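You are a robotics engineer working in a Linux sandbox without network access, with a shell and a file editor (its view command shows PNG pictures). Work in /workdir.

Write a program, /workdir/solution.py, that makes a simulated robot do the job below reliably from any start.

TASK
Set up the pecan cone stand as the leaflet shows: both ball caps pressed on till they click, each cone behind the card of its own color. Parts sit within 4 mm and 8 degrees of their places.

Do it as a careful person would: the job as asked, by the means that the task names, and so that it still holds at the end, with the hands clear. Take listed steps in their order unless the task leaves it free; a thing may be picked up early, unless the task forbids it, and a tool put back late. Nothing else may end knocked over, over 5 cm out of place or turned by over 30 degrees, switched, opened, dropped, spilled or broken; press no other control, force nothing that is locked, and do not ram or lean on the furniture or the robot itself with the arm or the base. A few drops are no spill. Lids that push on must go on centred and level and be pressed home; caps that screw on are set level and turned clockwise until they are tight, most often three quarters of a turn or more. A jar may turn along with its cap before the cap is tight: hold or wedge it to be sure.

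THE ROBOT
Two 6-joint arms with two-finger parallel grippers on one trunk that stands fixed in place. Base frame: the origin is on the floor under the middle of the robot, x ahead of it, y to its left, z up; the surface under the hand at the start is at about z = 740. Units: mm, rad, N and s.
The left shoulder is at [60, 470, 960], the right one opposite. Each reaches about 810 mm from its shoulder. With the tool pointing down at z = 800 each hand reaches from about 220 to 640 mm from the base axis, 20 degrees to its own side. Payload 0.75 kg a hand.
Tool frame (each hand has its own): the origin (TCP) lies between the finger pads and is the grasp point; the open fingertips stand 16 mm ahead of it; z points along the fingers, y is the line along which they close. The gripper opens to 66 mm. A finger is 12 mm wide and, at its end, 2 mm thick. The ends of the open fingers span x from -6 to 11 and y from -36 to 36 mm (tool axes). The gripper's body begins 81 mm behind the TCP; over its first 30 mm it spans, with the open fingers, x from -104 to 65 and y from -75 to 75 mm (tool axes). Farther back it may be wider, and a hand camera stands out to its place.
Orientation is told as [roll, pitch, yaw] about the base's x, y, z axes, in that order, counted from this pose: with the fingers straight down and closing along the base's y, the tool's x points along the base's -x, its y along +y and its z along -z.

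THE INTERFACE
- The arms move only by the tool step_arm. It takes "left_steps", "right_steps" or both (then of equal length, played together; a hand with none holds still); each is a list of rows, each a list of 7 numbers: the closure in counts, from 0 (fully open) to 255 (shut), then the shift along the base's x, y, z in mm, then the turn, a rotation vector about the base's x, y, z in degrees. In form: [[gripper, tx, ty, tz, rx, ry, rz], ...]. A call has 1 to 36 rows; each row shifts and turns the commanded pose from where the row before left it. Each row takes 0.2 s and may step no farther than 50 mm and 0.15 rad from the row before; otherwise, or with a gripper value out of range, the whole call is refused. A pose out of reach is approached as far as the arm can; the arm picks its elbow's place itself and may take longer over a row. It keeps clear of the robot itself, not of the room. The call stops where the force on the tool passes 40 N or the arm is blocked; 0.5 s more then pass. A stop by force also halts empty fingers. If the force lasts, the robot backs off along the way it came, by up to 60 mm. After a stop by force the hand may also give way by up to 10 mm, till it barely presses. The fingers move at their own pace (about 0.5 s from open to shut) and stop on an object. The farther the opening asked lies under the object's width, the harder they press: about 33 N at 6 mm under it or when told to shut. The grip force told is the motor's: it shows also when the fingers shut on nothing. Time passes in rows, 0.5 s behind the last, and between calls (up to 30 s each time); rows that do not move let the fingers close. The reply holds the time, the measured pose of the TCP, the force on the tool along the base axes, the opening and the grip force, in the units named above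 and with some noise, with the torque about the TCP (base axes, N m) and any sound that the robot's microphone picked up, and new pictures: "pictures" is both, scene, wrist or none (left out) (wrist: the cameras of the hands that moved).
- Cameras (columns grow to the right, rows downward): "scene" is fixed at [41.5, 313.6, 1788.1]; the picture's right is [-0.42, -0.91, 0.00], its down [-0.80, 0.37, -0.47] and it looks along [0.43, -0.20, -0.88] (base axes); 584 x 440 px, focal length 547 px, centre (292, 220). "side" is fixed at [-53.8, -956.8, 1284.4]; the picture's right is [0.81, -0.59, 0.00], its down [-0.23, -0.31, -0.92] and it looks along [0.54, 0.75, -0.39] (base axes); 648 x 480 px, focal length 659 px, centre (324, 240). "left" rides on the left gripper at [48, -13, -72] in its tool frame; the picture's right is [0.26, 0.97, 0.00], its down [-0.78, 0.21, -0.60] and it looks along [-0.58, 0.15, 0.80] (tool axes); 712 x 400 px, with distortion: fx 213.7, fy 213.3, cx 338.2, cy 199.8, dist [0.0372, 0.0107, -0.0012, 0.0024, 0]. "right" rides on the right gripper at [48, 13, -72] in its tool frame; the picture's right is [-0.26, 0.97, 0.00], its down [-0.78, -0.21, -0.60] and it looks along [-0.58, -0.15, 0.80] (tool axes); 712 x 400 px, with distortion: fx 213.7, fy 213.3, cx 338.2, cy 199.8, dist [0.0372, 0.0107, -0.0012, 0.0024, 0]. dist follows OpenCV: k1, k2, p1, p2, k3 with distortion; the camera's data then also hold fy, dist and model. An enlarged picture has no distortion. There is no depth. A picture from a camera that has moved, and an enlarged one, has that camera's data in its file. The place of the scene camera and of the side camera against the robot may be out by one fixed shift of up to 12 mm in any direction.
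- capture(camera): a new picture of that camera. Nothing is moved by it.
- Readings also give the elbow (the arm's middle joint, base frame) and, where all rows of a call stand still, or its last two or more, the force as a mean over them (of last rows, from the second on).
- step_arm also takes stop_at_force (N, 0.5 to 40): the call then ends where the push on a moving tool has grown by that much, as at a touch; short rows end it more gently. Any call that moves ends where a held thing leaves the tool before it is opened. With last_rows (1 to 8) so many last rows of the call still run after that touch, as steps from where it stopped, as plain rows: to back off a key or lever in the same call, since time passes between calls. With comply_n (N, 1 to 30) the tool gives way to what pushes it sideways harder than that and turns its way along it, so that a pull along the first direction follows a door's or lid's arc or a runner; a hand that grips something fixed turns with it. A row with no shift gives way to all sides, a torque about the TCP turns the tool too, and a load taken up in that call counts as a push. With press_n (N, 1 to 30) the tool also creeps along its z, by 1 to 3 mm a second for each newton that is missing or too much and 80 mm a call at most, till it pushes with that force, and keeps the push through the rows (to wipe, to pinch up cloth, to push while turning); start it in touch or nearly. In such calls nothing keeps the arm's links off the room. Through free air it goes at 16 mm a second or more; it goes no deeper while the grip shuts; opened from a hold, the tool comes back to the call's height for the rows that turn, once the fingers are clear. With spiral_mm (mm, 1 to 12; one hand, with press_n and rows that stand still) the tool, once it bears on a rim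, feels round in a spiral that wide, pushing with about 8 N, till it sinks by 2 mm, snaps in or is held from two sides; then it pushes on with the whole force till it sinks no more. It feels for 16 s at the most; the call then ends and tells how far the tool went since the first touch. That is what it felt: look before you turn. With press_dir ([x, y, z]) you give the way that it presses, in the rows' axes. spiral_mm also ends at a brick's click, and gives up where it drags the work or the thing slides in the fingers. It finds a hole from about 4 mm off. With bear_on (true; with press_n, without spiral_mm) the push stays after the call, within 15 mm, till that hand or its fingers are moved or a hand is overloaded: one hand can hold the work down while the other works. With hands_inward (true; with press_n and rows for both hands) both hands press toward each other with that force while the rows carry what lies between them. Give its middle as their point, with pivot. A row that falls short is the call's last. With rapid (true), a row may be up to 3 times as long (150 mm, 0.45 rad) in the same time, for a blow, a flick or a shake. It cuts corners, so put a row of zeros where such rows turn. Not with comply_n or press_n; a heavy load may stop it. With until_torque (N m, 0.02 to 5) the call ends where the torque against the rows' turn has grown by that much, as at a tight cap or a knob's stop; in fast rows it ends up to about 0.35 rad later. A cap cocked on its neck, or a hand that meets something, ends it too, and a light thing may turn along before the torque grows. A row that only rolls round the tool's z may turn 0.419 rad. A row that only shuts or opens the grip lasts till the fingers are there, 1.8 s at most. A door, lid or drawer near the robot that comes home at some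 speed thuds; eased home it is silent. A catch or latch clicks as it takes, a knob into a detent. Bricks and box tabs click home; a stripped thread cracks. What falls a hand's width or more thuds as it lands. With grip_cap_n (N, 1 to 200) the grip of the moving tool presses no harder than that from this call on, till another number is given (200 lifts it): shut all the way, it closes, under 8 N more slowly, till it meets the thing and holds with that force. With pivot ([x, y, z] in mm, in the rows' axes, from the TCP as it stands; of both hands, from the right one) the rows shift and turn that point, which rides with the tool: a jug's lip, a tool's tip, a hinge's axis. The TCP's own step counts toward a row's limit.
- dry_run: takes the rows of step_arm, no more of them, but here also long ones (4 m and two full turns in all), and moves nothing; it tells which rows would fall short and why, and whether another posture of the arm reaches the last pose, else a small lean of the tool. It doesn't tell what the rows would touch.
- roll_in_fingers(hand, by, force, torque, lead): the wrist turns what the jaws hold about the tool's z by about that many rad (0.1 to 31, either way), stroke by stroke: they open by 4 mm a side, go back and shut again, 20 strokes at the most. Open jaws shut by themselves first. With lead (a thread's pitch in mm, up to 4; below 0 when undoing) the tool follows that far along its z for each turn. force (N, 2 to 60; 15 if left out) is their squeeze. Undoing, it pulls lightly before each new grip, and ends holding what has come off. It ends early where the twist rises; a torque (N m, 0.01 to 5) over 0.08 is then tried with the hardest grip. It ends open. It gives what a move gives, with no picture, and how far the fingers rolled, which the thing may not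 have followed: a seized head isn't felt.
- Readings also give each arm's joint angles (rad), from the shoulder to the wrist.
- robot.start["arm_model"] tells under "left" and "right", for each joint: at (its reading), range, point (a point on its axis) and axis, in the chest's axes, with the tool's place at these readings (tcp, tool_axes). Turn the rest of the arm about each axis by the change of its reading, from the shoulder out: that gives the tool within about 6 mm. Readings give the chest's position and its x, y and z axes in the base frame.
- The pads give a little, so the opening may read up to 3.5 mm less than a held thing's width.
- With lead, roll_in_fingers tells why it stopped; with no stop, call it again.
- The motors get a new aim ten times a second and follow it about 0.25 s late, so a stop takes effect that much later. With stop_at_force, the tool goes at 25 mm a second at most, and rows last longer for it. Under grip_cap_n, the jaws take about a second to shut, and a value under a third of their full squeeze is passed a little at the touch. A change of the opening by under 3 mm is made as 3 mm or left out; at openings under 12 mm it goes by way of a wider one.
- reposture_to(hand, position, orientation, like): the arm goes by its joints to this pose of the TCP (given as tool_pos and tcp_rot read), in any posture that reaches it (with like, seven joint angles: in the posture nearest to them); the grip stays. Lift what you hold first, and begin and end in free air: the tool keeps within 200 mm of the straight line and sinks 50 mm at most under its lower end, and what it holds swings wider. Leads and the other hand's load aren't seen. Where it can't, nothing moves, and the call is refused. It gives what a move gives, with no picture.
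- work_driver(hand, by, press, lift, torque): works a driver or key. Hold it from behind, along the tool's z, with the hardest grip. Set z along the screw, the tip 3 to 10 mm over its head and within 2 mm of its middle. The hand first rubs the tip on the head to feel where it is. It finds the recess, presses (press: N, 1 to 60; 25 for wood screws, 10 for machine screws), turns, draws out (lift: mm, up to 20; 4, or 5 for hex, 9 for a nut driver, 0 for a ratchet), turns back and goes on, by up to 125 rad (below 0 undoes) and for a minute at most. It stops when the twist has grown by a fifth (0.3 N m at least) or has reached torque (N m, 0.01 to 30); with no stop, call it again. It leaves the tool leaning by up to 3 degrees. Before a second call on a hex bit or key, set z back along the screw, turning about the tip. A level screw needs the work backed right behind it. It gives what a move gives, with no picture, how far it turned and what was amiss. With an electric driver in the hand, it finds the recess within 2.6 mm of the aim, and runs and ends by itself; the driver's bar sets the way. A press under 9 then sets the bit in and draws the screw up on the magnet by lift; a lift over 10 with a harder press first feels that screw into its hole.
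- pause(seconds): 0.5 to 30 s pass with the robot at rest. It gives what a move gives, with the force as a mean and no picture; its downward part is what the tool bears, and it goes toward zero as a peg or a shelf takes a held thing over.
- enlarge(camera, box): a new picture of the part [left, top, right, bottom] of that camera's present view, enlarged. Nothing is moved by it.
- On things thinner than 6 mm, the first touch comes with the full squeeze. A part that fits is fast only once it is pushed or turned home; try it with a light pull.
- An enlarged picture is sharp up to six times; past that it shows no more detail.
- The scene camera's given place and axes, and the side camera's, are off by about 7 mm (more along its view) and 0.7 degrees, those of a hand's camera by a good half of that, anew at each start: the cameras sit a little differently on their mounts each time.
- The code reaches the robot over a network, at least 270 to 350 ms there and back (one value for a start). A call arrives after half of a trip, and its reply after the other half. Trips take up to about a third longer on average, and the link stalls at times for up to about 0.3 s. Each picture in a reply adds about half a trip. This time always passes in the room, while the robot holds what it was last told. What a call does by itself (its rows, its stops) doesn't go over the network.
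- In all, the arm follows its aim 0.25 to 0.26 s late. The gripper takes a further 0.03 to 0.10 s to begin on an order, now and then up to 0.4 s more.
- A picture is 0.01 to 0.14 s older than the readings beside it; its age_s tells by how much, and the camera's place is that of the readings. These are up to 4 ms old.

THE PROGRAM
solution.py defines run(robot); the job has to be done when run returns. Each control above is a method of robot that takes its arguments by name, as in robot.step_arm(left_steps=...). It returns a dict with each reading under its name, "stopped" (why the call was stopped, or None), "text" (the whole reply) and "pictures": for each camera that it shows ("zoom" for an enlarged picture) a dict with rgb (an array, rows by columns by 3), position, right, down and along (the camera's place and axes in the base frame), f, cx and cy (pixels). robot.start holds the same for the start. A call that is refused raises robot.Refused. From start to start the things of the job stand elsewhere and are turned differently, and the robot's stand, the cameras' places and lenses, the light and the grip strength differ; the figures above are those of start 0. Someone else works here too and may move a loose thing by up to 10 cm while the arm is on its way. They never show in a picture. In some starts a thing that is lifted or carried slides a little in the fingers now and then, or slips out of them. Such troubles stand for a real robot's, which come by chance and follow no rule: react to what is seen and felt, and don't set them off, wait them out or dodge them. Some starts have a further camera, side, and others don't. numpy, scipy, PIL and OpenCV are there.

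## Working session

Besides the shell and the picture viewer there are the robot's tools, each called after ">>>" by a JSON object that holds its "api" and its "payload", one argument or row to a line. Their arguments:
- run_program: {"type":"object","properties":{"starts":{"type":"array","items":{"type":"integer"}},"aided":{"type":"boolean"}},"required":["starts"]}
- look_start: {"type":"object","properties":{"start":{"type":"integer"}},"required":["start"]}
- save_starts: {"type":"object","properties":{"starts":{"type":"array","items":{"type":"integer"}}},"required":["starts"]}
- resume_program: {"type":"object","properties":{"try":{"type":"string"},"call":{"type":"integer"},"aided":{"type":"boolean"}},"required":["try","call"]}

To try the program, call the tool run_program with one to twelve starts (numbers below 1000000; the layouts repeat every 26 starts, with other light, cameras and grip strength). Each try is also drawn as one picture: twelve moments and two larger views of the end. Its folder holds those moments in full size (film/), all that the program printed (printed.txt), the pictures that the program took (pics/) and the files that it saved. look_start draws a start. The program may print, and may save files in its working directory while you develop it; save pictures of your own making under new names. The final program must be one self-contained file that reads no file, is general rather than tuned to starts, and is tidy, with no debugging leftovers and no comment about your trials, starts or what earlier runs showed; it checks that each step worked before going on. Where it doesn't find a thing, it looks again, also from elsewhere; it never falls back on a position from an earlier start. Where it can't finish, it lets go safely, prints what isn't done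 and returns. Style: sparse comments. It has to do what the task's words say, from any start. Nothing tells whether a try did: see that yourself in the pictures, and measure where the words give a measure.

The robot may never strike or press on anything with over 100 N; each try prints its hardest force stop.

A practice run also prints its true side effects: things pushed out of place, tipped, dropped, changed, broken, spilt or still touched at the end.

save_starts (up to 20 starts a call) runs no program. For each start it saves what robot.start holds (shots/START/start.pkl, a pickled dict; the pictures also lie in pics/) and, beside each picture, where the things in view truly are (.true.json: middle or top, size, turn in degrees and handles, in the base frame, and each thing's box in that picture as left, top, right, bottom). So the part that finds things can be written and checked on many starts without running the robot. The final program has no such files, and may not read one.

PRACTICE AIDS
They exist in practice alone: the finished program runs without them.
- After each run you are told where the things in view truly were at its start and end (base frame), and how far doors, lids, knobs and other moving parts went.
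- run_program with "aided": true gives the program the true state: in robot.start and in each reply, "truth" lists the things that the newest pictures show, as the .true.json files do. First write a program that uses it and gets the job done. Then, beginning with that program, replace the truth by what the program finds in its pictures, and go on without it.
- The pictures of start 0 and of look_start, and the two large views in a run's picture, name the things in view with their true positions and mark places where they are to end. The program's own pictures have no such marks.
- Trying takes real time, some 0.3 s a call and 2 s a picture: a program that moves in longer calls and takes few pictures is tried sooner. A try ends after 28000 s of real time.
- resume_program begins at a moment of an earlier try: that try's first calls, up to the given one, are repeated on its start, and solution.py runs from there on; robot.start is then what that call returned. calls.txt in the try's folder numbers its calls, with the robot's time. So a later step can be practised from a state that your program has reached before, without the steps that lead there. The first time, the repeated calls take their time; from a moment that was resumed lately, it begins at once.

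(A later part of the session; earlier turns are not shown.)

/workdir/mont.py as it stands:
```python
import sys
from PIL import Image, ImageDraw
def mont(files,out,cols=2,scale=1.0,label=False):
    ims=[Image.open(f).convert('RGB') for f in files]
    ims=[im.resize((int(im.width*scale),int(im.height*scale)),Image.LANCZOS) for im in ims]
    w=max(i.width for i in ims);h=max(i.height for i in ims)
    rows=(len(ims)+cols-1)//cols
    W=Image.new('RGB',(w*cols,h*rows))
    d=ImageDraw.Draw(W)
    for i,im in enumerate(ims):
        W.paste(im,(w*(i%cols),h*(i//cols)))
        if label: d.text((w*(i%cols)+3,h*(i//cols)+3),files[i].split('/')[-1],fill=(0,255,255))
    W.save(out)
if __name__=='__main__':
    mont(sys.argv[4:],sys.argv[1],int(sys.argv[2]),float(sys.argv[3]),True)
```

>>> {"api": "run_program", "payload": {
  "starts": [80,88,86,76,77,75,78,79],
  "aided": true
}}

```text
start 80: the program ran to its end; ended at 4077 s after 1908 calls; force stops 0; side effects: none; picture: runs/036_start80/film.png
truly, at the start (base frame, mm): stand base middle [540.0, 8.0, 748.0], turned -91.0 degrees; end board middle [462.0, -173.0, 812.0], turned -88.0 degrees; cone shelf middle [301.0, 77.0, 745.0], turned -82.0 degrees; sign post middle [507.0, -271.0, 788.0], turned -88.0 degrees; end board middle [463.0, -223.0, 812.0], turned -88.0 degrees; cone shelf middle [402.0, 55.0, 745.0], turned -87.0 degrees; sign post middle [423.0, -274.0, 788.0], turned -88.0 degrees; sign board middle [735.0, -231.0, 762.0], turned -14.0 degrees; red pecan cone middle [405.0, 255.0, 753.0], turned -90.0 degrees; red pecan cone middle [565.0, 331.0, 753.0], turned -90.0 degrees; red flavor card middle [471.0, -336.0, 766.0], turned -88.0 degrees; green pecan cone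 middle [405.0, 331.0, 753.0], turned -90.0 degrees; green pecan cone middle [565.0, 407.0, 753.0], turned -90.0 degrees; green flavor card middle [519.0, -335.0, 766.0], turned -88.0 degrees; blue pecan cone middle [405.0, 407.0, 753.0], turned -90.0 degrees; blue pecan cone middle [565.0, 255.0, 753.0], turned -90.0 degrees
truly, at the end (base frame, mm): stand base middle [421.0, 13.0, 748.0], turned -33.0 degrees; end board middle [523.0, -36.0, 812.0], turned -33.0 degrees; cone shelf middle [369.0, 491.0, 745.0], turned -5.0 degrees; sign post middle [506.0, -271.0, 789.0], turned -88.0 degrees; end board middle [329.0, 90.0, 812.0], turned -33.0 degrees; cone shelf middle [398.0, 78.0, 823.0], turned -17.0 degrees; sign post middle [422.0, -274.0, 789.0], turned -88.0 degrees; sign board middle [735.0, -231.0, 762.0], turned -14.0 degrees; red pecan cone middle [398.0, 232.0, 753.0], turned -17.0 degrees; red pecan cone middle [565.0, 331.0, 753.0], turned -90.0 degrees; red flavor card middle [471.0, -337.0, 766.0], turned -88.0 degrees; green pecan cone middle [401.0, 360.0, 753.0], turned -116.0 degrees; green pecan cone middle [565.0, 407.0, 753.0], turned -90.0 degrees; green flavor card middle [519.0, -335.0, 766.0], turned -88.0 degrees; blue pecan cone middle [405.0, 407.0, 753.0], turned -90.0 degrees; blue pecan cone middle [565.0, 255.0, 753.0], turned -90.0 degrees
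the board slipped out (test); looking again
the board slipped out (test); looking again
the shelf slipped out (test); looking again
the shelf doesn't go in; looking again
out of the left arm's reach; looking again
the shelf doesn't go in; looking again
the red cone isn't where it was; looking again
the shelf doesn't go in; looking again
the shelf doesn't go in; looking again
the shelf doesn't go in; looking again
the shelf doesn't go in; looking again
giving up: the shelf doesn't go in
not done: front shelf, back shelf, left ball cap, right ball cap, blue back cone, green back cone, red back cone, left sign post, right sign post, sign, blue front cone, green front cone, red front cone, blue card, green card, red card

start 88: the program ran to its end; ended at 1530 s after 670 calls; force stops 0; side effects: none; picture: runs/036_start88/film.png
truly, at the start (base frame, mm): stand base middle [569.0, 64.0, 748.0], turned -95.0 degrees; end board middle [475.0, -148.0, 812.0], turned -90.0 degrees; cone shelf middle [313.0, 33.0, 745.0], turned -90.0 degrees; sign post middle [517.0, -248.0, 788.0], turned -90.0 degrees; end board middle [475.0, -198.0, 812.0], turned -90.0 degrees; cone shelf middle [420.0, 36.0, 745.0], turned -88.0 degrees; sign post middle [433.0, -248.0, 788.0], turned -90.0 degrees; sign board middle [675.0, -232.0, 762.0], turned -43.0 degrees; red pecan cone middle [405.0, 255.0, 753.0], turned -90.0 degrees; red pecan cone middle [565.0, 331.0, 753.0], turned -90.0 degrees; red flavor card middle [479.0, -312.0, 766.0], turned -90.0 degrees; green pecan cone middle [405.0, 331.0, 753.0], turned -90.0 degrees; green pecan cone middle [565.0, 407.0, 753.0], turned -90.0 degrees; green flavor card middle [527.0, -312.0, 766.0], turned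 -90.0 degrees; blue pecan cone middle [405.0, 407.0, 753.0], turned -90.0 degrees; blue pecan cone middle [565.0, 255.0, 753.0], turned -90.0 degrees
truly, at the end (base frame, mm): stand base middle [387.0, 17.0, 748.0], turned -17.0 degrees; end board middle [498.0, -3.0, 812.0], turned -17.0 degrees; cone shelf middle [275.0, 329.0, 745.0], turned 90.0 degrees; sign post middle [517.0, -253.0, 790.0], turned -90.0 degrees; end board middle [480.0, -235.0, 811.0], turned -88.0 degrees; cone shelf middle [263.0, 329.0, 755.0], turned 90.0 degrees; sign post middle [433.0, -253.0, 790.0], turned -90.0 degrees; sign board middle [675.0, -232.0, 762.0], turned -43.0 degrees; red pecan cone middle [405.0, 255.0, 753.0], turned -90.0 degrees; red pecan cone middle [565.0, 331.0, 753.0], turned -90.0 degrees; red flavor card middle [479.0, -312.0, 766.0], turned -90.0 degrees; green pecan cone middle [405.0, 331.0, 753.0], turned -90.0 degrees; green pecan cone middle [565.0, 407.0, 753.0], turned -90.0 degrees; green flavor card middle [527.0, -312.0, 766.0], turned -90.0 degrees; blue pecan cone middle [405.0, 407.0, 753.0], turned -90.0 degrees; blue pecan cone middle [565.0, 255.0, 753.0], turned -90.0 degrees
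the board slipped out (test); looking again
the board slipped out (test); looking again
no part can be got to the place of the left end board; looking again
no part can be got to the place of the left end board; looking again
no part can be got to the place of the left end board; looking again
no part can be got to the place of the left end board; looking again
no part can be got to the place of the left end board; looking again
no part can be got to the place of the left end board; looking again
no part can be got to the place of the left end board; looking again
no part can be got to the place of the left end board; looking again
giving up: no part can be got to the place of the left end board
not done: left end board, front shelf, back shelf, left ball cap, right ball cap, blue back cone, green back cone, red back cone, left sign post, right sign post, sign, blue front cone, green front cone, red front cone, blue card, green card, red card

start 86: the program ran to its end; ended at 3080 s after 1444 calls; force stops 0; side effects: none; picture: runs/036_start86/film.png
truly, at the start (base frame, mm): stand base middle [546.0, 67.0, 748.0], turned -86.0 degrees; end board middle [484.0, -196.0, 812.0], turned -89.0 degrees; cone shelf middle [301.0, 37.0, 745.0], turned -92.0 degrees; sign post middle [528.0, -295.0, 788.0], turned -89.0 degrees; end board middle [485.0, -246.0, 812.0], turned -89.0 degrees; cone shelf middle [399.0, -2.0, 745.0], turned -86.0 degrees; sign post middle [444.0, -297.0, 788.0], turned -89.0 degrees; sign board middle [625.0, -231.0, 762.0], turned -107.0 degrees; red pecan cone middle [405.0, 255.0, 753.0], turned -90.0 degrees; red pecan cone middle [565.0, 331.0, 753.0], turned -90.0 degrees; red flavor card middle [492.0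, -360.0, 766.0], turned -89.0 degrees; green pecan cone middle [405.0, 331.0, 753.0], turned -90.0 degrees; green pecan cone middle [565.0, 407.0, 753.0], turned -90.0 degrees; green flavor card middle [540.0, -359.0, 766.0], turned -89.0 degrees; blue pecan cone middle [405.0, 407.0, 753.0], turned -90.0 degrees; blue pecan cone middle [565.0, 255.0, 753.0], turned -90.0 degrees
truly, at the end (base frame, mm): stand base middle [412.0, 2.0, 748.0], turned -37.0 degrees; end board middle [510.0, -55.0, 812.0], turned -37.0 degrees; cone shelf middle [497.0, 505.0, 745.0], turned -6.0 degrees; sign post middle [528.0, -295.0, 789.0], turned -89.0 degrees; end board middle [329.0, 82.0, 812.0], turned -37.0 degrees; cone shelf middle [396.0, 59.0, 823.0], turned -25.0 degrees; sign post middle [444.0, -297.0, 789.0], turned -89.0 degrees; sign board middle [625.0, -231.0, 762.0], turned -107.0 degrees; red pecan cone middle [405.0, 255.0, 753.0], turned -90.0 degrees; red pecan cone middle [565.0, 331.0, 753.0], turned -90.0 degrees; red flavor card middle [492.0, -360.0, 766.0], turned -89.0 degrees; green pecan cone middle [405.0, 331.0, 753.0], turned -90.0 degrees; green pecan cone middle [560.0, 421.0, 753.0], turned -101.0 degrees; green flavor card middle [540.0, -359.0, 766.0], turned -89.0 degrees; blue pecan cone middle [405.0, 407.0, 753.0], turned -90.0 degrees; blue pecan cone middle [565.0, 255.0, 753.0], turned -90.0 degrees
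the fingers don't get down round the base; looking again
the shelf slipped out (test); looking again
the shelf doesn't go in; looking again
out of the left arm's reach; looking again
the shelf doesn't go in; looking again
out of the left arm's reach; looking again
the shelf doesn't go in; looking again
out of the left arm's reach; looking again
the shelf doesn't go in; looking again
out of the left arm's reach; looking again
giving up: out of the left arm's reach
not done: front shelf, back shelf, left ball cap, right ball cap, blue back cone, green back cone, red back cone, left sign post, right sign post, sign, blue front cone, green front cone, red front cone, blue card, green card, red card

start 76: the program ran to its end; ended at 1658 s after 781 calls; force stops 0; side effects: none; picture: runs/036_start76/film.png
truly, at the start (base frame, mm): stand base middle [497.0, 51.0, 748.0], turned -88.0 degrees; end board middle [428.0, -138.0, 812.0], turned -89.0 degrees; cone shelf middle [239.0, 12.0, 745.0], turned -91.0 degrees; sign post middle [471.0, -238.0, 788.0], turned -89.0 degrees; end board middle [428.0, -188.0, 812.0], turned -89.0 degrees; cone shelf middle [356.0, 37.0, 745.0], turned -90.0 degrees; sign post middle [387.0, -239.0, 788.0], turned -89.0 degrees; sign board middle [607.0, -223.0, 762.0], turned -79.0 degrees; red pecan cone middle [355.0, 255.0, 753.0], turned -90.0 degrees; red pecan cone middle [515.0, 331.0, 753.0], turned -90.0 degrees; red flavor card middle [434.0, -302.0, 766.0], turned -89.0 degrees; green pecan cone middle [355.0, 331.0, 753.0], turned -90.0 degrees; green pecan cone middle [515.0, 407.0, 753.0], turned -90.0 degrees; green flavor card middle [482.0, -302.0, 766.0], turned -89.0 degrees; blue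 pecan cone middle [355.0, 407.0, 753.0], turned -90.0 degrees; blue pecan cone middle [515.0, 255.0, 753.0], turned -90.0 degrees
truly, at the end (base frame, mm): stand base middle [364.0, 52.0, 748.0], turned -33.0 degrees; end board middle [466.0, 3.0, 812.0], turned -33.0 degrees; cone shelf middle [352.0, 33.0, 833.0], turned -33.0 degrees; sign post middle [470.0, -238.0, 788.0], turned -89.0 degrees; end board middle [278.0, 124.0, 812.0], turned -33.0 degrees; cone shelf middle [450.0, 276.0, 790.0], turned 163.0 degrees; sign post middle [386.0, -239.0, 788.0], turned -89.0 degrees; sign board middle [607.0, -223.0, 762.0], turned -79.0 degrees; red pecan cone middle [355.0, 255.0, 753.0], turned -90.0 degrees; red pecan cone middle [515.0, 331.0, 753.0], turned -90.0 degrees; red flavor card middle [433.0, -303.0, 766.0], turned -89.0 degrees; green pecan cone middle [355.0, 331.0, 753.0], turned -90.0 degrees; green pecan cone middle [515.0, 407.0, 753.0], turned -90.0 degrees; green flavor card middle [481.0, -302.0, 766.0], turned -89.0 degrees; blue pecan cone middle [355.0, 407.0, 753.0], turned -90.0 degrees; blue pecan cone middle [515.0, 256.0, 753.0], turned -90.0 degrees
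the board slipped out (test); looking again
the board slipped out (test); looking again
the shelf slipped out (test); looking again
no part can be got to the place of the back shelf; looking again
no part can be got to the place of the back shelf; looking again
no part can be got to the place of the back shelf; looking again
no part can be got to the place of the back shelf; looking again
no part can be got to the place of the back shelf; looking again
no part can be got to the place of the back shelf; looking again
no part can be got to the place of the back shelf; looking again
no part can be got to the place of the back shelf; looking again
giving up: no part can be got to the place of the back shelf
not done: back shelf, left ball cap, right ball cap, blue back cone, green back cone, red back cone, left sign post, right sign post, sign, blue front cone, green front cone, red front cone, blue card, green card, red card

start 77: the program ran to its end; ended at 2684 s after 1169 calls; force stops 0; side effects: cs shelf0 on the floor; picture: runs/036_start77/film.png
truly, at the start (base frame, mm): stand base middle [555.0, 61.0, 748.0], turned -95.0 degrees; end board middle [580.0, -211.0, 812.0], turned -121.0 degrees; cone shelf middle [318.0, 2.0, 745.0], turned -89.0 degrees; sign post middle [564.0, -319.0, 788.0], turned -121.0 degrees; end board middle [554.0, -254.0, 812.0], turned -121.0 degrees; cone shelf middle [398.0, 70.0, 745.0], turned -91.0 degrees; sign post middle [492.0, -275.0, 788.0], turned -121.0 degrees; sign board middle [694.0, -106.0, 762.0], turned -179.0 degrees; red pecan cone middle [405.0, 255.0, 753.0], turned -90.0 degrees; red pecan cone middle [565.0, 331.0, 753.0], turned -90.0 degrees; red flavor card middle [499.0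, -354.0, 766.0], turned -121.0 degrees; green pecan cone middle [405.0, 331.0, 753.0], turned -90.0 degrees; green pecan cone middle [565.0, 407.0, 753.0], turned -90.0 degrees; green flavor card middle [540.0, -379.0, 766.0], turned -121.0 degrees; blue pecan cone middle [405.0, 407.0, 753.0], turned -90.0 degrees; blue pecan cone middle [565.0, 255.0, 753.0], turned -90.0 degrees
truly, at the end (base frame, mm): stand base middle [592.0, -43.0, 748.0], turned -21.0 degrees; end board middle [702.0, -69.0, 812.0], turned -20.0 degrees; cone shelf middle [-496.0, 300.0, 5.0], turned 44.0 degrees; sign post middle [565.0, -318.0, 789.0], turned -121.0 degrees; end board middle [492.0, 9.0, 812.0], turned -21.0 degrees; cone shelf middle [584.0, -63.0, 833.0], turned -21.0 degrees; sign post middle [493.0, -275.0, 789.0], turned -121.0 degrees; sign board middle [815.0, -122.0, 762.0], turned -167.0 degrees; red pecan cone middle [405.0, 255.0, 753.0], turned -90.0 degrees; red pecan cone middle [565.0, 331.0, 753.0], turned -90.0 degrees; red flavor card middle [500.0, -353.0, 766.0], turned -121.0 degrees; green pecan cone middle [405.0, 331.0, 753.0], turned -90.0 degrees; green pecan cone middle [565.0, 407.0, 753.0], turned -90.0 degrees; green flavor card middle [541.0, -378.0, 766.0], turned -121.0 degrees; blue pecan cone middle [403.0, 392.0, 753.0], turned -78.0 degrees; blue pecan cone middle [565.0, 255.0, 753.0], turned -90.0 degrees
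the board slipped out (test); looking again
the shelf slipped out (test); looking again
the base isn't to be seen where it should be; looking again
the blue cone isn't where it was; looking again
the shelf doesn't go in; looking again
the shelf sits awkwardly in the fingers; looking again
the shelf doesn't go in; looking again
no part can be got to the place of the back shelf; looking again
no part can be got to the place of the back shelf; looking again
no part can be got to the place of the back shelf; looking again
no part can be got to the place of the back shelf; looking again
no part can be got to the place of the back shelf; looking again
no part can be got to the place of the back shelf; looking again
no part can be got to the place of the back shelf; looking again
no part can be got to the place of the back shelf; looking again
no part can be got to the place of the back shelf; looking again
giving up: no part can be got to the place of the back shelf
not done: back shelf, left ball cap, right ball cap, blue back cone, green back cone, red back cone, left sign post, right sign post, sign, blue front cone, green front cone, red front cone, blue card, green card, red card

start 75: the program ran to its end; ended at 803 s after 377 calls; force stops 0; side effects: none; picture: runs/036_start75/film.png
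truly, at the start (base frame, mm): stand base middle [523.0, 29.0, 748.0], turned -94.0 degrees; end board middle [431.0, -166.0, 812.0], turned -94.0 degrees; cone shelf middle [240.0, 59.0, 745.0], turned -90.0 degrees; sign post middle [467.0, -269.0, 788.0], turned -94.0 degrees; end board middle [428.0, -216.0, 812.0], turned -94.0 degrees; cone shelf middle [335.0, 58.0, 745.0], turned -86.0 degrees; sign post middle [383.0, -263.0, 788.0], turned -94.0 degrees; sign board middle [647.0, -297.0, 762.0], turned -101.0 degrees; red pecan cone middle [355.0, 255.0, 753.0], turned -90.0 degrees; red pecan cone middle [515.0, 331.0, 753.0], turned -90.0 degrees; red flavor card middle [425.0, -330.0, 766.0], turned -94.0 degrees; green pecan cone middle [355.0, 331.0, 753.0], turned -90.0 degrees; green pecan cone middle [515.0, 407.0, 753.0], turned -90.0 degrees; green flavor card middle [472.0, -333.0, 766.0], turned -94.0 degrees; blue pecan cone middle [355.0, 407.0, 753.0], turned -90.0 degrees; blue pecan cone middle [515.0, 255.0, 753.0], turned -90.0 degrees
truly, at the end (base frame, mm): stand base middle [361.0, 35.0, 748.0], turned -33.0 degrees; end board middle [275.0, 109.0, 812.0], turned -33.0 degrees; cone shelf middle [388.0, 77.0, 861.0], turned -34.0 degrees; sign post middle [466.0, -269.0, 789.0], turned -94.0 degrees; end board middle [462.0, -15.0, 812.0], turned -34.0 degrees; cone shelf middle [348.0, 17.0, 833.0], turned -34.0 degrees; sign post middle [383.0, -263.0, 789.0], turned -94.0 degrees; sign board middle [647.0, -297.0, 762.0], turned -101.0 degrees; red pecan cone middle [356.0, 264.0, 753.0], turned -98.0 degrees; red pecan cone middle [515.0, 331.0, 753.0], turned -90.0 degrees; red flavor card middle [424.0, -330.0, 766.0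], turned -94.0 degrees; green pecan cone middle [355.0, 331.0, 753.0], turned -90.0 degrees; green pecan cone middle [515.0, 407.0, 753.0], turned -90.0 degrees; green flavor card middle [472.0, -333.0, 766.0], turned -94.0 degrees; blue pecan cone middle [355.0, 407.0, 753.0], turned -90.0 degrees; blue pecan cone middle [515.0, 255.0, 753.0], turned -90.0 degrees
the board slipped out (test); looking again
the board isn't to be seen where it should be; looking again
the shelf slipped out (test); looking again
not done: left ball cap, right ball cap, blue back cone, green back cone, red back cone, left sign post, right sign post, sign, blue front cone, green front cone, red front cone, blue card, green card, red card

start 78: the program ran to its end; ended at 740 s after 332 calls; force stops 0; side effects: none; picture: runs/036_start78/film.png
truly, at the start (base frame, mm): stand base middle [592.0, 70.0, 748.0], turned -85.0 degrees; end board middle [510.0, -123.0, 812.0], turned -86.0 degrees; cone shelf middle [355.0, 70.0, 745.0], turned -90.0 degrees; sign post middle [558.0, -220.0, 788.0], turned -86.0 degrees; end board middle [513.0, -173.0, 812.0], turned -86.0 degrees; cone shelf middle [441.0, 55.0, 745.0], turned -92.0 degrees; sign post middle [474.0, -225.0, 788.0], turned -86.0 degrees; sign board middle [516.0, -409.0, 762.0], turned -164.0 degrees; red pecan cone middle [455.0, 255.0, 753.0], turned -90.0 degrees; red pecan cone middle [615.0, 331.0, 753.0], turned -90.0 degrees; red flavor card middle [524.0, -286.0, 766.0], turned -86.0 degrees; green pecan cone middle [455.0, 331.0, 753.0], turned -90.0 degrees; green pecan cone middle [615.0, 407.0, 753.0], turned -90.0 degrees; green flavor card middle [572.0, -283.0, 766.0],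 turned -86.0 degrees; blue pecan cone middle [455.0, 407.0, 753.0], turned -90.0 degrees; blue pecan cone middle [615.0, 255.0, 753.0], turned -90.0 degrees
truly, at the end (base frame, mm): stand base middle [431.0, 29.0, 748.0], turned -3.0 degrees; end board middle [543.0, 36.0, 812.0], turned -3.0 degrees; cone shelf middle [432.0, 78.0, 861.0], turned 177.0 degrees; sign post middle [558.0, -220.0, 788.0], turned -86.0 degrees; end board middle [319.0, 48.0, 812.0], turned -3.0 degrees; cone shelf middle [429.0, 6.0, 833.0], turned -3.0 degrees; sign post middle [474.0, -225.0, 788.0], turned -86.0 degrees; sign board middle [516.0, -409.0, 762.0], turned -164.0 degrees; red pecan cone middle [454.0, 272.0, 753.0], turned -102.0 degrees; red pecan cone middle [615.0, 331.0, 753.0], turned -90.0 degrees; red flavor card middle [524.0, -286.0, 766.0], turned -87.0 degrees; green pecan cone middle [455.0, 331.0, 753.0], turned -90.0 degrees; green pecan cone middle [615.0, 407.0, 753.0], turned -90.0 degrees; green flavor card middle [572.0, -283.0, 766.0], turned -87.0 degrees; blue pecan cone middle [455.0, 407.0, 753.0], turned -90.0 degrees; blue pecan cone middle [615.0, 255.0, 753.0], turned -90.0 degrees
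the fingers don't get down round the board; looking again
the board slipped out (test); looking again
the shelf slipped out (test); looking again
not done: left ball cap, right ball cap, blue back cone, green back cone, red back cone, left sign post, right sign post, sign, blue front cone, green front cone, red front cone, blue card, green card, red card

start 79: the program ran to its end; ended at 782 s after 328 calls; force stops 0; side effects: none; picture: runs/036_start79/film.png
truly, at the start (base frame, mm): stand base middle [558.0, 71.0, 748.0], turned -90.0 degrees; end board middle [506.0, -129.0, 812.0], turned -90.0 degrees; cone shelf middle [290.0, 131.0, 745.0], turned -91.0 degrees; sign post middle [548.0, -229.0, 788.0], turned -90.0 degrees; end board middle [506.0, -179.0, 812.0], turned -90.0 degrees; cone shelf middle [400.0, 61.0, 745.0], turned -88.0 degrees; sign post middle [464.0, -229.0, 788.0], turned -90.0 degrees; sign board middle [754.0, -259.0, 762.0], turned -35.0 degrees; red pecan cone middle [405.0, 255.0, 753.0], turned -90.0 degrees; red pecan cone middle [565.0, 331.0, 753.0], turned -90.0 degrees; red flavor card middle [511.0, -293.0, 766.0], turned -90.0 degrees; green pecan cone middle [405.0, 331.0, 753.0], turned -90.0 degrees; green pecan cone middle [565.0, 407.0, 753.0], turned -90.0 degrees; green flavor card middle [559.0, -293.0, 766.0], turned -90.0 degrees; blue pecan cone middle [405.0, 407.0, 753.0], turned -90.0 degrees; blue pecan cone middle [565.0, 255.0, 753.0], turned -90.0 degrees
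truly, at the end (base frame, mm): stand base middle [366.0, 52.0, 748.0], turned -20.0 degrees; end board middle [476.0, 27.0, 812.0], turned -20.0 degrees; cone shelf middle [383.0, 99.0, 861.0], turned 160.0 degrees; sign post middle [548.0, -229.0, 788.0], turned -90.0 degrees; end board middle [265.0, 103.0, 812.0], turned -20.0 degrees; cone shelf middle [358.0, 32.0, 833.0], turned 160.0 degrees; sign post middle [464.0, -229.0, 788.0], turned -90.0 degrees; sign board middle [754.0, -259.0, 762.0], turned -35.0 degrees; red pecan cone middle [405.0, 243.0, 753.0], turned -88.0 degrees; red pecan cone middle [565.0, 331.0, 753.0], turned -90.0 degrees; red flavor card middle [511.0, -293.0, 766.0], turned -90.0 degrees; green pecan cone middle [403.0, 347.0, 753.0], turned -102.0 degrees; green pecan cone middle [565.0, 407.0, 753.0], turned -90.0 degrees; green flavor card middle [559.0, -293.0, 766.0], turned -90.0 degrees; blue pecan cone middle [405.0, 407.0, 753.0], turned -90.0 degrees; blue pecan cone middle [565.0, 255.0, 753.0], turned -90.0 degrees
the fingers don't get down round the base; looking again
the board slipped out (test); looking again
the shelf slipped out (test); looking again
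not done: left ball cap, right ball cap, blue back cone, green back cone, red back cone, left sign post, right sign post, sign, blue front cone, green front cone, red front cone, blue card, green card, red card
```

```bash
cd /workdir; for s in 80 86 76 77 88; do echo "== $s"; grep -v "descend\|set_fingers\|move miss\|push\|CHECKPOINT recover" runs/036_start$s/dev.txt | sed -n '/TEST DROP/,$p' | grep -n "TEST DROP\|TROUBLE\|grasp\|lost\|lay\|put_up\|review \[(\|CHECK\|holds F" | cut -d: -f2- | cut -c1-130 | awk '!a[substr($0,index($0," "))]++' | head -24; done; grep END runs/036_*/dev.txt; python3 mont.py /tmp/v.jpg 3 1 runs/036_start{80,86,76,77,88}/film/11_*.png
```

```text
== 80
[146] TEST DROP board from [ 501. -105.  797.]
[148] TROUBLE the board slipped out (test)
[166] recover lost []
[166] holds False right end board off [ 10.9 -38.1 -49.5] tilt 81.3
[166] grasp left board at [ 532. -137.  752.] lean 37
[194] put_up right right end board
[216] CHECKPOINT right end board wall 498s
[216] grasp right board at [ 463. -232.  746.] lean 20
[227] put_up right left end board
[228] TEST DROP board from [306.  26. 917.]
[249] holds False left end board off [  6.2 -64.2  10.2] tilt 0.2
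[249] grasp left board at [305.  27. 756.] lean 0
[261] put_up left left end board
[281] CHECKPOINT left end board wall 592s
[281] grasp left shelf at [291. 308. 750.] lean 10
[293] put_up left front shelf
[294] TEST DROP shelf from [348.  71. 973.]
[296] TROUBLE the shelf slipped out (test)
[309] review [('red cone', [412.0, 248.0, 753.0], True)]
[347] recover lost ['shelf']
[347] grasp left shelf at [281. 307. 740.] lean 10
[379] holds False front shelf off [ 2.2 -4.3 11.9] tilt 5.6
[395] holds False front shelf off [ 5.7 -3.3 11.3] tilt 5.4
[412] holds False front shelf off [ 3.9 -2.6 12.5] tilt 5.8
== 86
[241] TEST DROP shelf from [ 285.  152. 1074.]
[243] TROUBLE the shelf slipped out (test)
[293] recover lost ['shelf']
[293] grasp left shelf at [279. 283. 740.] lean 10
[304] put_up left front shelf
[323] holds False front shelf off [ 0.7 -4.6 10.9] tilt 5.1
[339] holds False front shelf off [ 2.4 -3.5 11.5] tilt 5.5
[354] holds False front shelf off [ 1.6 -3.3 11.1] tilt 5.4
[370] holds False front shelf off [ 0.9 -2.1 11.3] tilt 5.4
[386] holds False front shelf off [ 1.4 -1.2 11.8] tilt 5.5
[402] holds False front shelf off [ 1.  -1.8 18.1] tilt 2.8
[462] TROUBLE the shelf doesn't go in
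[514] lay [510. 506. 740.]
[519] TROUBLE out of the left arm's reach
[579] grasp left shelf at [498. 506. 740.] lean 10
[615] holds False front shelf off [ 2.5 -2.1  9.3] tilt 4.4
[631] holds False front shelf off [ 2.2 -1.7  9.5] tilt 4.4
[645] holds False front shelf off [ 1.8 -2.1  9.9] tilt 4.6
[659] holds False front shelf off [ 2.5 -2.1  9.7] tilt 4.7
[674] holds False front shelf off [ 1.8 -2.   9.8] tilt 4.8
[691] holds False front shelf off [ 1.4 -1.3 10.3] tilt 5.0
[705] holds False front shelf off [ 0.9 -0.5  9.8] tilt 4.8
[722] holds False front shelf off [ 5.9 -1.6 22.5] tilt 0.8
[896] grasp left shelf at [496. 503. 740.] lean 10
== 76
[159] TEST DROP board from [457. -45. 778.]
[161] TROUBLE the board slipped out (test)
[179] recover lost []
[179] holds False right end board off [ 12.9 -41.9   7.2] tilt 0.3
[179] grasp right board at [456. -45. 753.] lean 30
[193] put_up right right end board
[213] CHECKPOINT right end board wall 518s
[213] grasp right board at [ 429. -194.  746.] lean 20
[228] put_up right left end board
[229] TEST DROP board from [317.  86. 803.]
[247] holds False left end board off [ 47.1 -10.   10.3] tilt 0.2
[247] grasp left board at [315.  86. 756.] lean 0
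[258] put_up left left end board
[287] CHECKPOINT left end board wall 633s
[287] grasp left shelf at [386. 493. 750.] lean 0
[298] put_up left front shelf
[321] CHECKPOINT front shelf wall 700s
[321] grasp left shelf at [385. 505. 740.] lean 0
[333] put_up left back shelf
[334] TEST DROP shelf from [453. 267. 908.]
[336] TROUBLE the shelf slipped out (test)
[349] review [('green cone', [359.0, 327.0, 753.0], False)]
[390] recover lost ['shelf', 'green cone']
[390] TROUBLE no part can be got to the place of the back shelf
== 77
[175] TEST DROP board from [388.   1. 920.]
[177] TROUBLE the board slipped out (test)
[201] recover lost []
[201] holds False left end board off [100.4 -48.5  10.6] tilt 0.9
[201] grasp right board at [377.  -9. 757.] lean 19
[212] put_up right left end board
[233] CHECKPOINT left end board wall 542s
[233] grasp left shelf at [268. 306. 750.] lean 10
[244] put_up left front shelf
[248] TEST DROP shelf from [309. 196. 941.]
[250] TROUBLE the shelf slipped out (test)
[263] holds False front shelf off [-172.4  124.7  -77.2] tilt 11.8
[263] grasp left shelf at [291. 186. 751.] lean 19
[279] TROUBLE the base isn't to be seen where it should be
[288] review [('base', [403.0, 19.0, 748.0], False), ('sign', [693.0, -103.0, 762.0], False)]
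[291] lay [290. 306. 750.]
[300] grasp left shelf at [291. 306. 750.] lean 40
[304] review [('blue cone', [402.0, 411.0, 753.0], False)]
[304] TROUBLE the blue cone isn't where it was
[361] holds False front shelf off [ 1.3  0.3 11.7] tilt 6.1
[374] holds False front shelf off [ 2.2 -0.2 11.9] tilt 5.8
[398] holds False front shelf off [ 2.7  1.  12. ] tilt 5.8
[501] TROUBLE the shelf doesn't go in
[510] TROUBLE the shelf sits awkwardly in the fingers
== 88
[160] TEST DROP board from [520. -22. 790.]
[162] TROUBLE the board slipped out (test)
[181] recover lost []
[181] holds False right end board off [-11.5 -31.3 -50.3] tilt 90.0
[181] grasp left board at [545. -39. 761.] lean 15
[210] put_up right right end board
[235] CHECKPOINT right end board wall 546s
[235] grasp right board at [ 478. -198.  746.] lean 10
[246] put_up right left end board
[247] TEST DROP board from [ 485. -194.  908.]
[300] recover lost ['board']
[300] TROUBLE no part can be got to the place of the left end board
runs/036_start75/dev.txt:[377] END rss 542
runs/036_start76/dev.txt:[781] END rss 541
runs/036_start77/dev.txt:[1169] END rss 493
runs/036_start78/dev.txt:[332] END rss 524
runs/036_start79/dev.txt:[328] END rss 552
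runs/036_start80/dev.txt:[1908] END rss 571
runs/036_start86/dev.txt:[1444] END rss 563
runs/036_start88/dev.txt:[670] END rss 541
```

View /tmp/v.jpg

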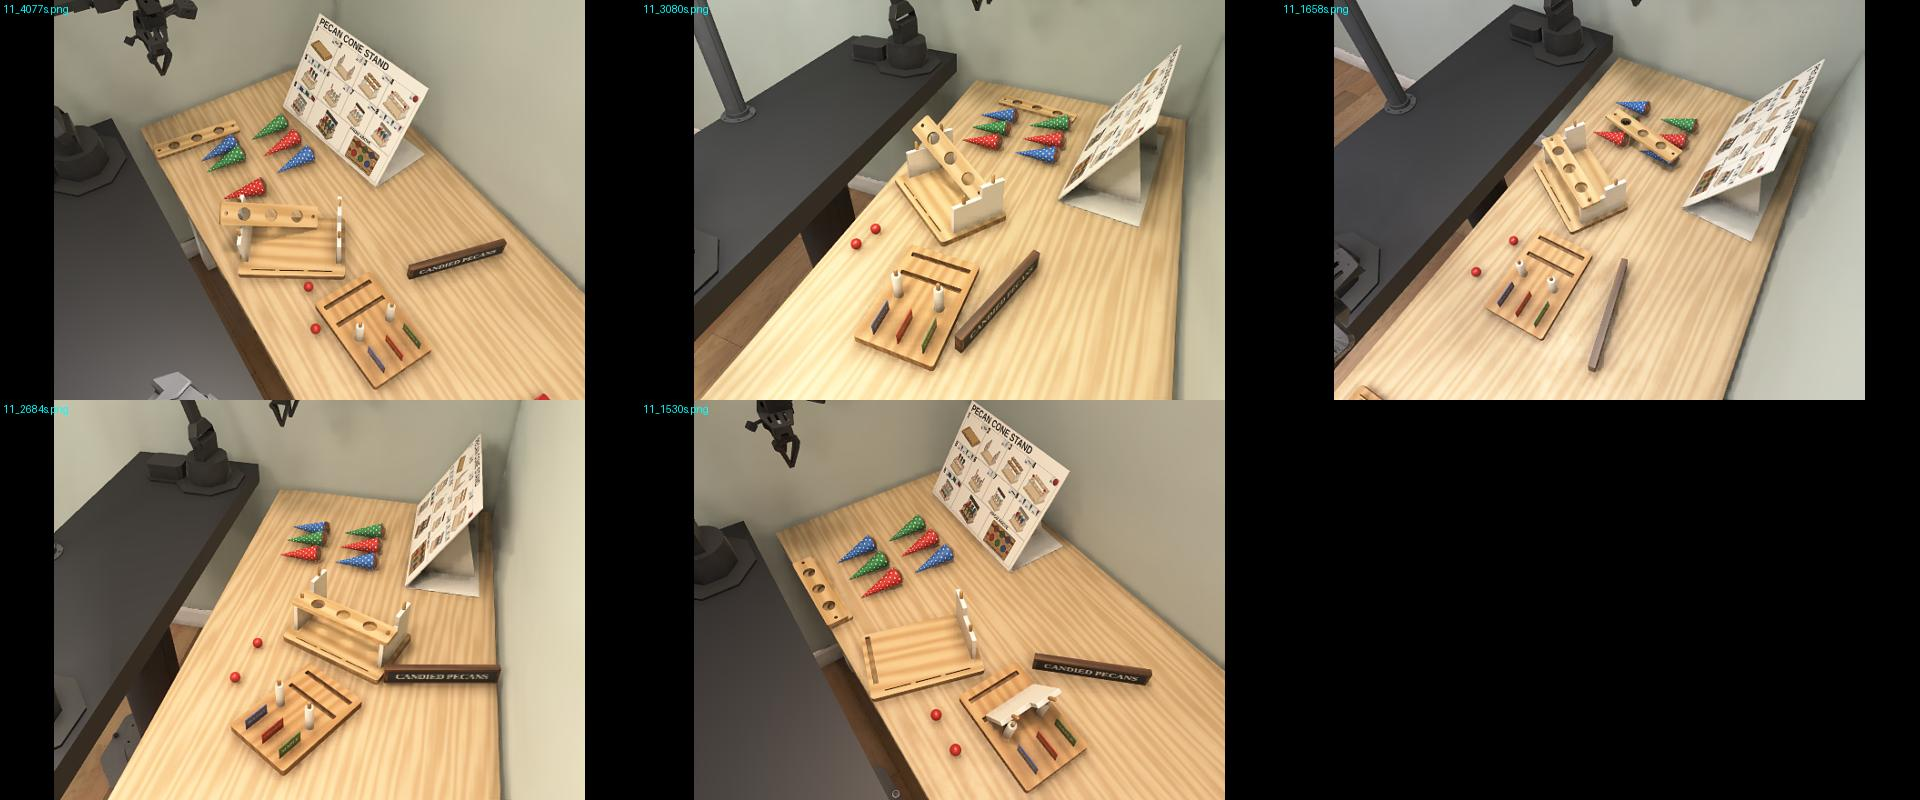

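```bash
cd /workdir; grep -v "descend\|set_fingers\|push\|CHECKPOINT recover" runs/036_start77/dev.txt | sed -n '/^\[248\] TEST/,/^\[361\]/p' | cut -c1-190; python3 mont.py /tmp/v.jpg 4 0.75 runs/036_start77/film/0[3-9]_*.png runs/036_start77/film/10*
```

```text
[248] TEST DROP shelf from [309. 196. 941.]
[249] !! None ['heard: thud']
[250] TROUBLE the shelf slipped out (test)
[250] recover ...
[260] review []
[263] look30 left0.90  lb[-0.7  0.9 -0.6]0.11 0.6s
[263] recover lost []
[263] holds False front shelf off [-172.4  124.7  -77.2] tilt 11.8
[263] grasp left shelf at [291. 186. 751.] lean 19
[267] look31 left0.92 shelf 0.86 d[-0.3 -0.  -0.2] [ 0.  -0.1 -0.1] lb[ 1.  -1.   0.3]0.30 0.1s
[268] review []
[271] move miss [ 0.6 -0.1 -0.1] [-0.1  0.   0.4] z 775.2 F [1.0, -0.8, 3.5]
[273] move miss [ 2.2 -0.8  2.2] [-0.4 -0.5  0.1] z 785.6 F [1.9, -0.3, -7.3]
[274] move miss [-0.4  1.   1.3] [ 0.   0.1 -0.5] z 804.3 F [2.6, -2.7, -7.7]
[274] put_up left front shelf
[279] look32 left0.33,scene0.41 shelf 0.69 d[-12.    4.3 -26.8] [14.6 32.7  0. ] | base 0.12 d[0.3 0.6 0. ] [-0.   0.   0.6] lb[-0.3 -0.1  0.9]0.46 1.4s
[279] TROUBLE the base isn't to be seen where it should be
[279] recover ...
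[288] review [('base', [403.0, 19.0, 748.0], False), ('sign', [693.0, -103.0, 762.0], False)]
[291] look33 right0.93  rb[-0.7 -0.7  0.5]0.13 0.5s
[291] recover lost []
[291] lay [290. 306. 750.]
[295] look34 left0.86,scene0.31 shelf 0.79 d[ 0.7 -3.  -6. ] [-8.7 -0.3 -0.2] lb[ 0.7 -1.3  0.8]0.24 1.4s
[297] move miss [ 0.1  0.3 -2.8] [-0.3 -0.3  0.3] z 770.3 F [-6.1, 7.8, 14.1]
[299] move miss [-1.5  0.4 -0. ] [0.2 0.2 0.2] z 800.5 F [2.7, -3.6, -4.7]
[300] look35 left0.90 shelf 0.93 d[1.4 0.1 0. ] [ 0.   0.  -0.4] lb[ 1.3 -0.7 -0.4]0.35 0.2s
[300] grasp left shelf at [291. 306. 750.] lean 40
[303] look36 left0.88 shelf 0.94 d[-0.2  0.1  0. ] [ 0.   0.  -0.1] lb[ 0.8 -0.5 -0.4]0.38 0.1s
[304] review [('blue cone', [402.0, 411.0, 753.0], False)]
[304] TROUBLE the blue cone isn't where it was
[304] recover ...
[315] review []
[318] look37 left0.96  lb[-0.4 -0.5 -0.2]0.23 0.5s
[318] recover lost []
[318] grasp left shelf at [291. 306. 750.] lean 40
[322] look38 left0.96 shelf 0.98 d[ 0.2 -0.   0. ] [0. 0. 0.] lb[1.6 0.1 0. ]0.37 0.2s
[323] review []
[327] move miss [ 0.4 -0.6  0.5] [-0.1 -0.4  0.4] z 765.2 F [-4.9, 5.4, 5.9]
[329] move miss [-0.7 -0.3  1.4] [-0.1 -0.  -0. ] z 776.9 F [3.3, -4.2, -7.0]
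[330] move miss [-1.2  0.2  1.5] [0.1 0.2 0. ] z 795.4 F [4.5, -6.1, -7.3]
[330] put_up left front shelf
[334] look39 left0.80,scene0.84 shelf 0.86 d[ 0.6 -0.  -0.9] [-0.2  0.5  0.6] | base 0.83 d[-0.6  0.6  0. ] [-0.   0.   0.2] lb[ 0.1 -0.1 -1.3]0.31 0.5s
[337] look40 left0.81,scene0.86 shelf 0.87 d[-0.2  0.1  0.1] [0. 0. 0.] | base 0.83 d[-0.2  0.1  0. ] [-0.  0. -0.] lb[-0.1  0.  -1.2]0.28 0.4s
[342] move miss [ 0.3  1.6 -6.3] [0.5 0.2 0.1] z 864.5 F [-1.2, 0.8, 4.5]
[343] move miss [-2.3  3.4 -7.1] [0.8 0.4 0. ] z 877.4 F [13.1, -18.9, -3.8]
[347] move miss [ -3.7   4.8 -10.2] [1.1 0.9 0.2] z 868.2 F [-2.8, 3.9, 1.7]
[348] move miss [-2.8  4.3 -8.7] [0.9 0.7 0.1] z 882.7 F [4.7, -5.8, -5.5]
[355] move miss [ 0.1  0.2 -1.8] [0.1 0.1 0.2] z 860.1 F [-7.1, 10.0, 2.1]
[356] move miss [ -4.5   2.4 -19.2] [1.1 1.3 0. ] z 859.1 F [-0.3, -0.4, 11.1]
[361] look41 left0.83,scene0.86 shelf 0.90 d[-0.7  0.3 -6.3] [3.2 7.1 0.1] | base 0.83 d[0. 0. 0.] [ 0. -0.  0.] lb[ 0.1 -0.2 -0.7]0.33 1.2s
```

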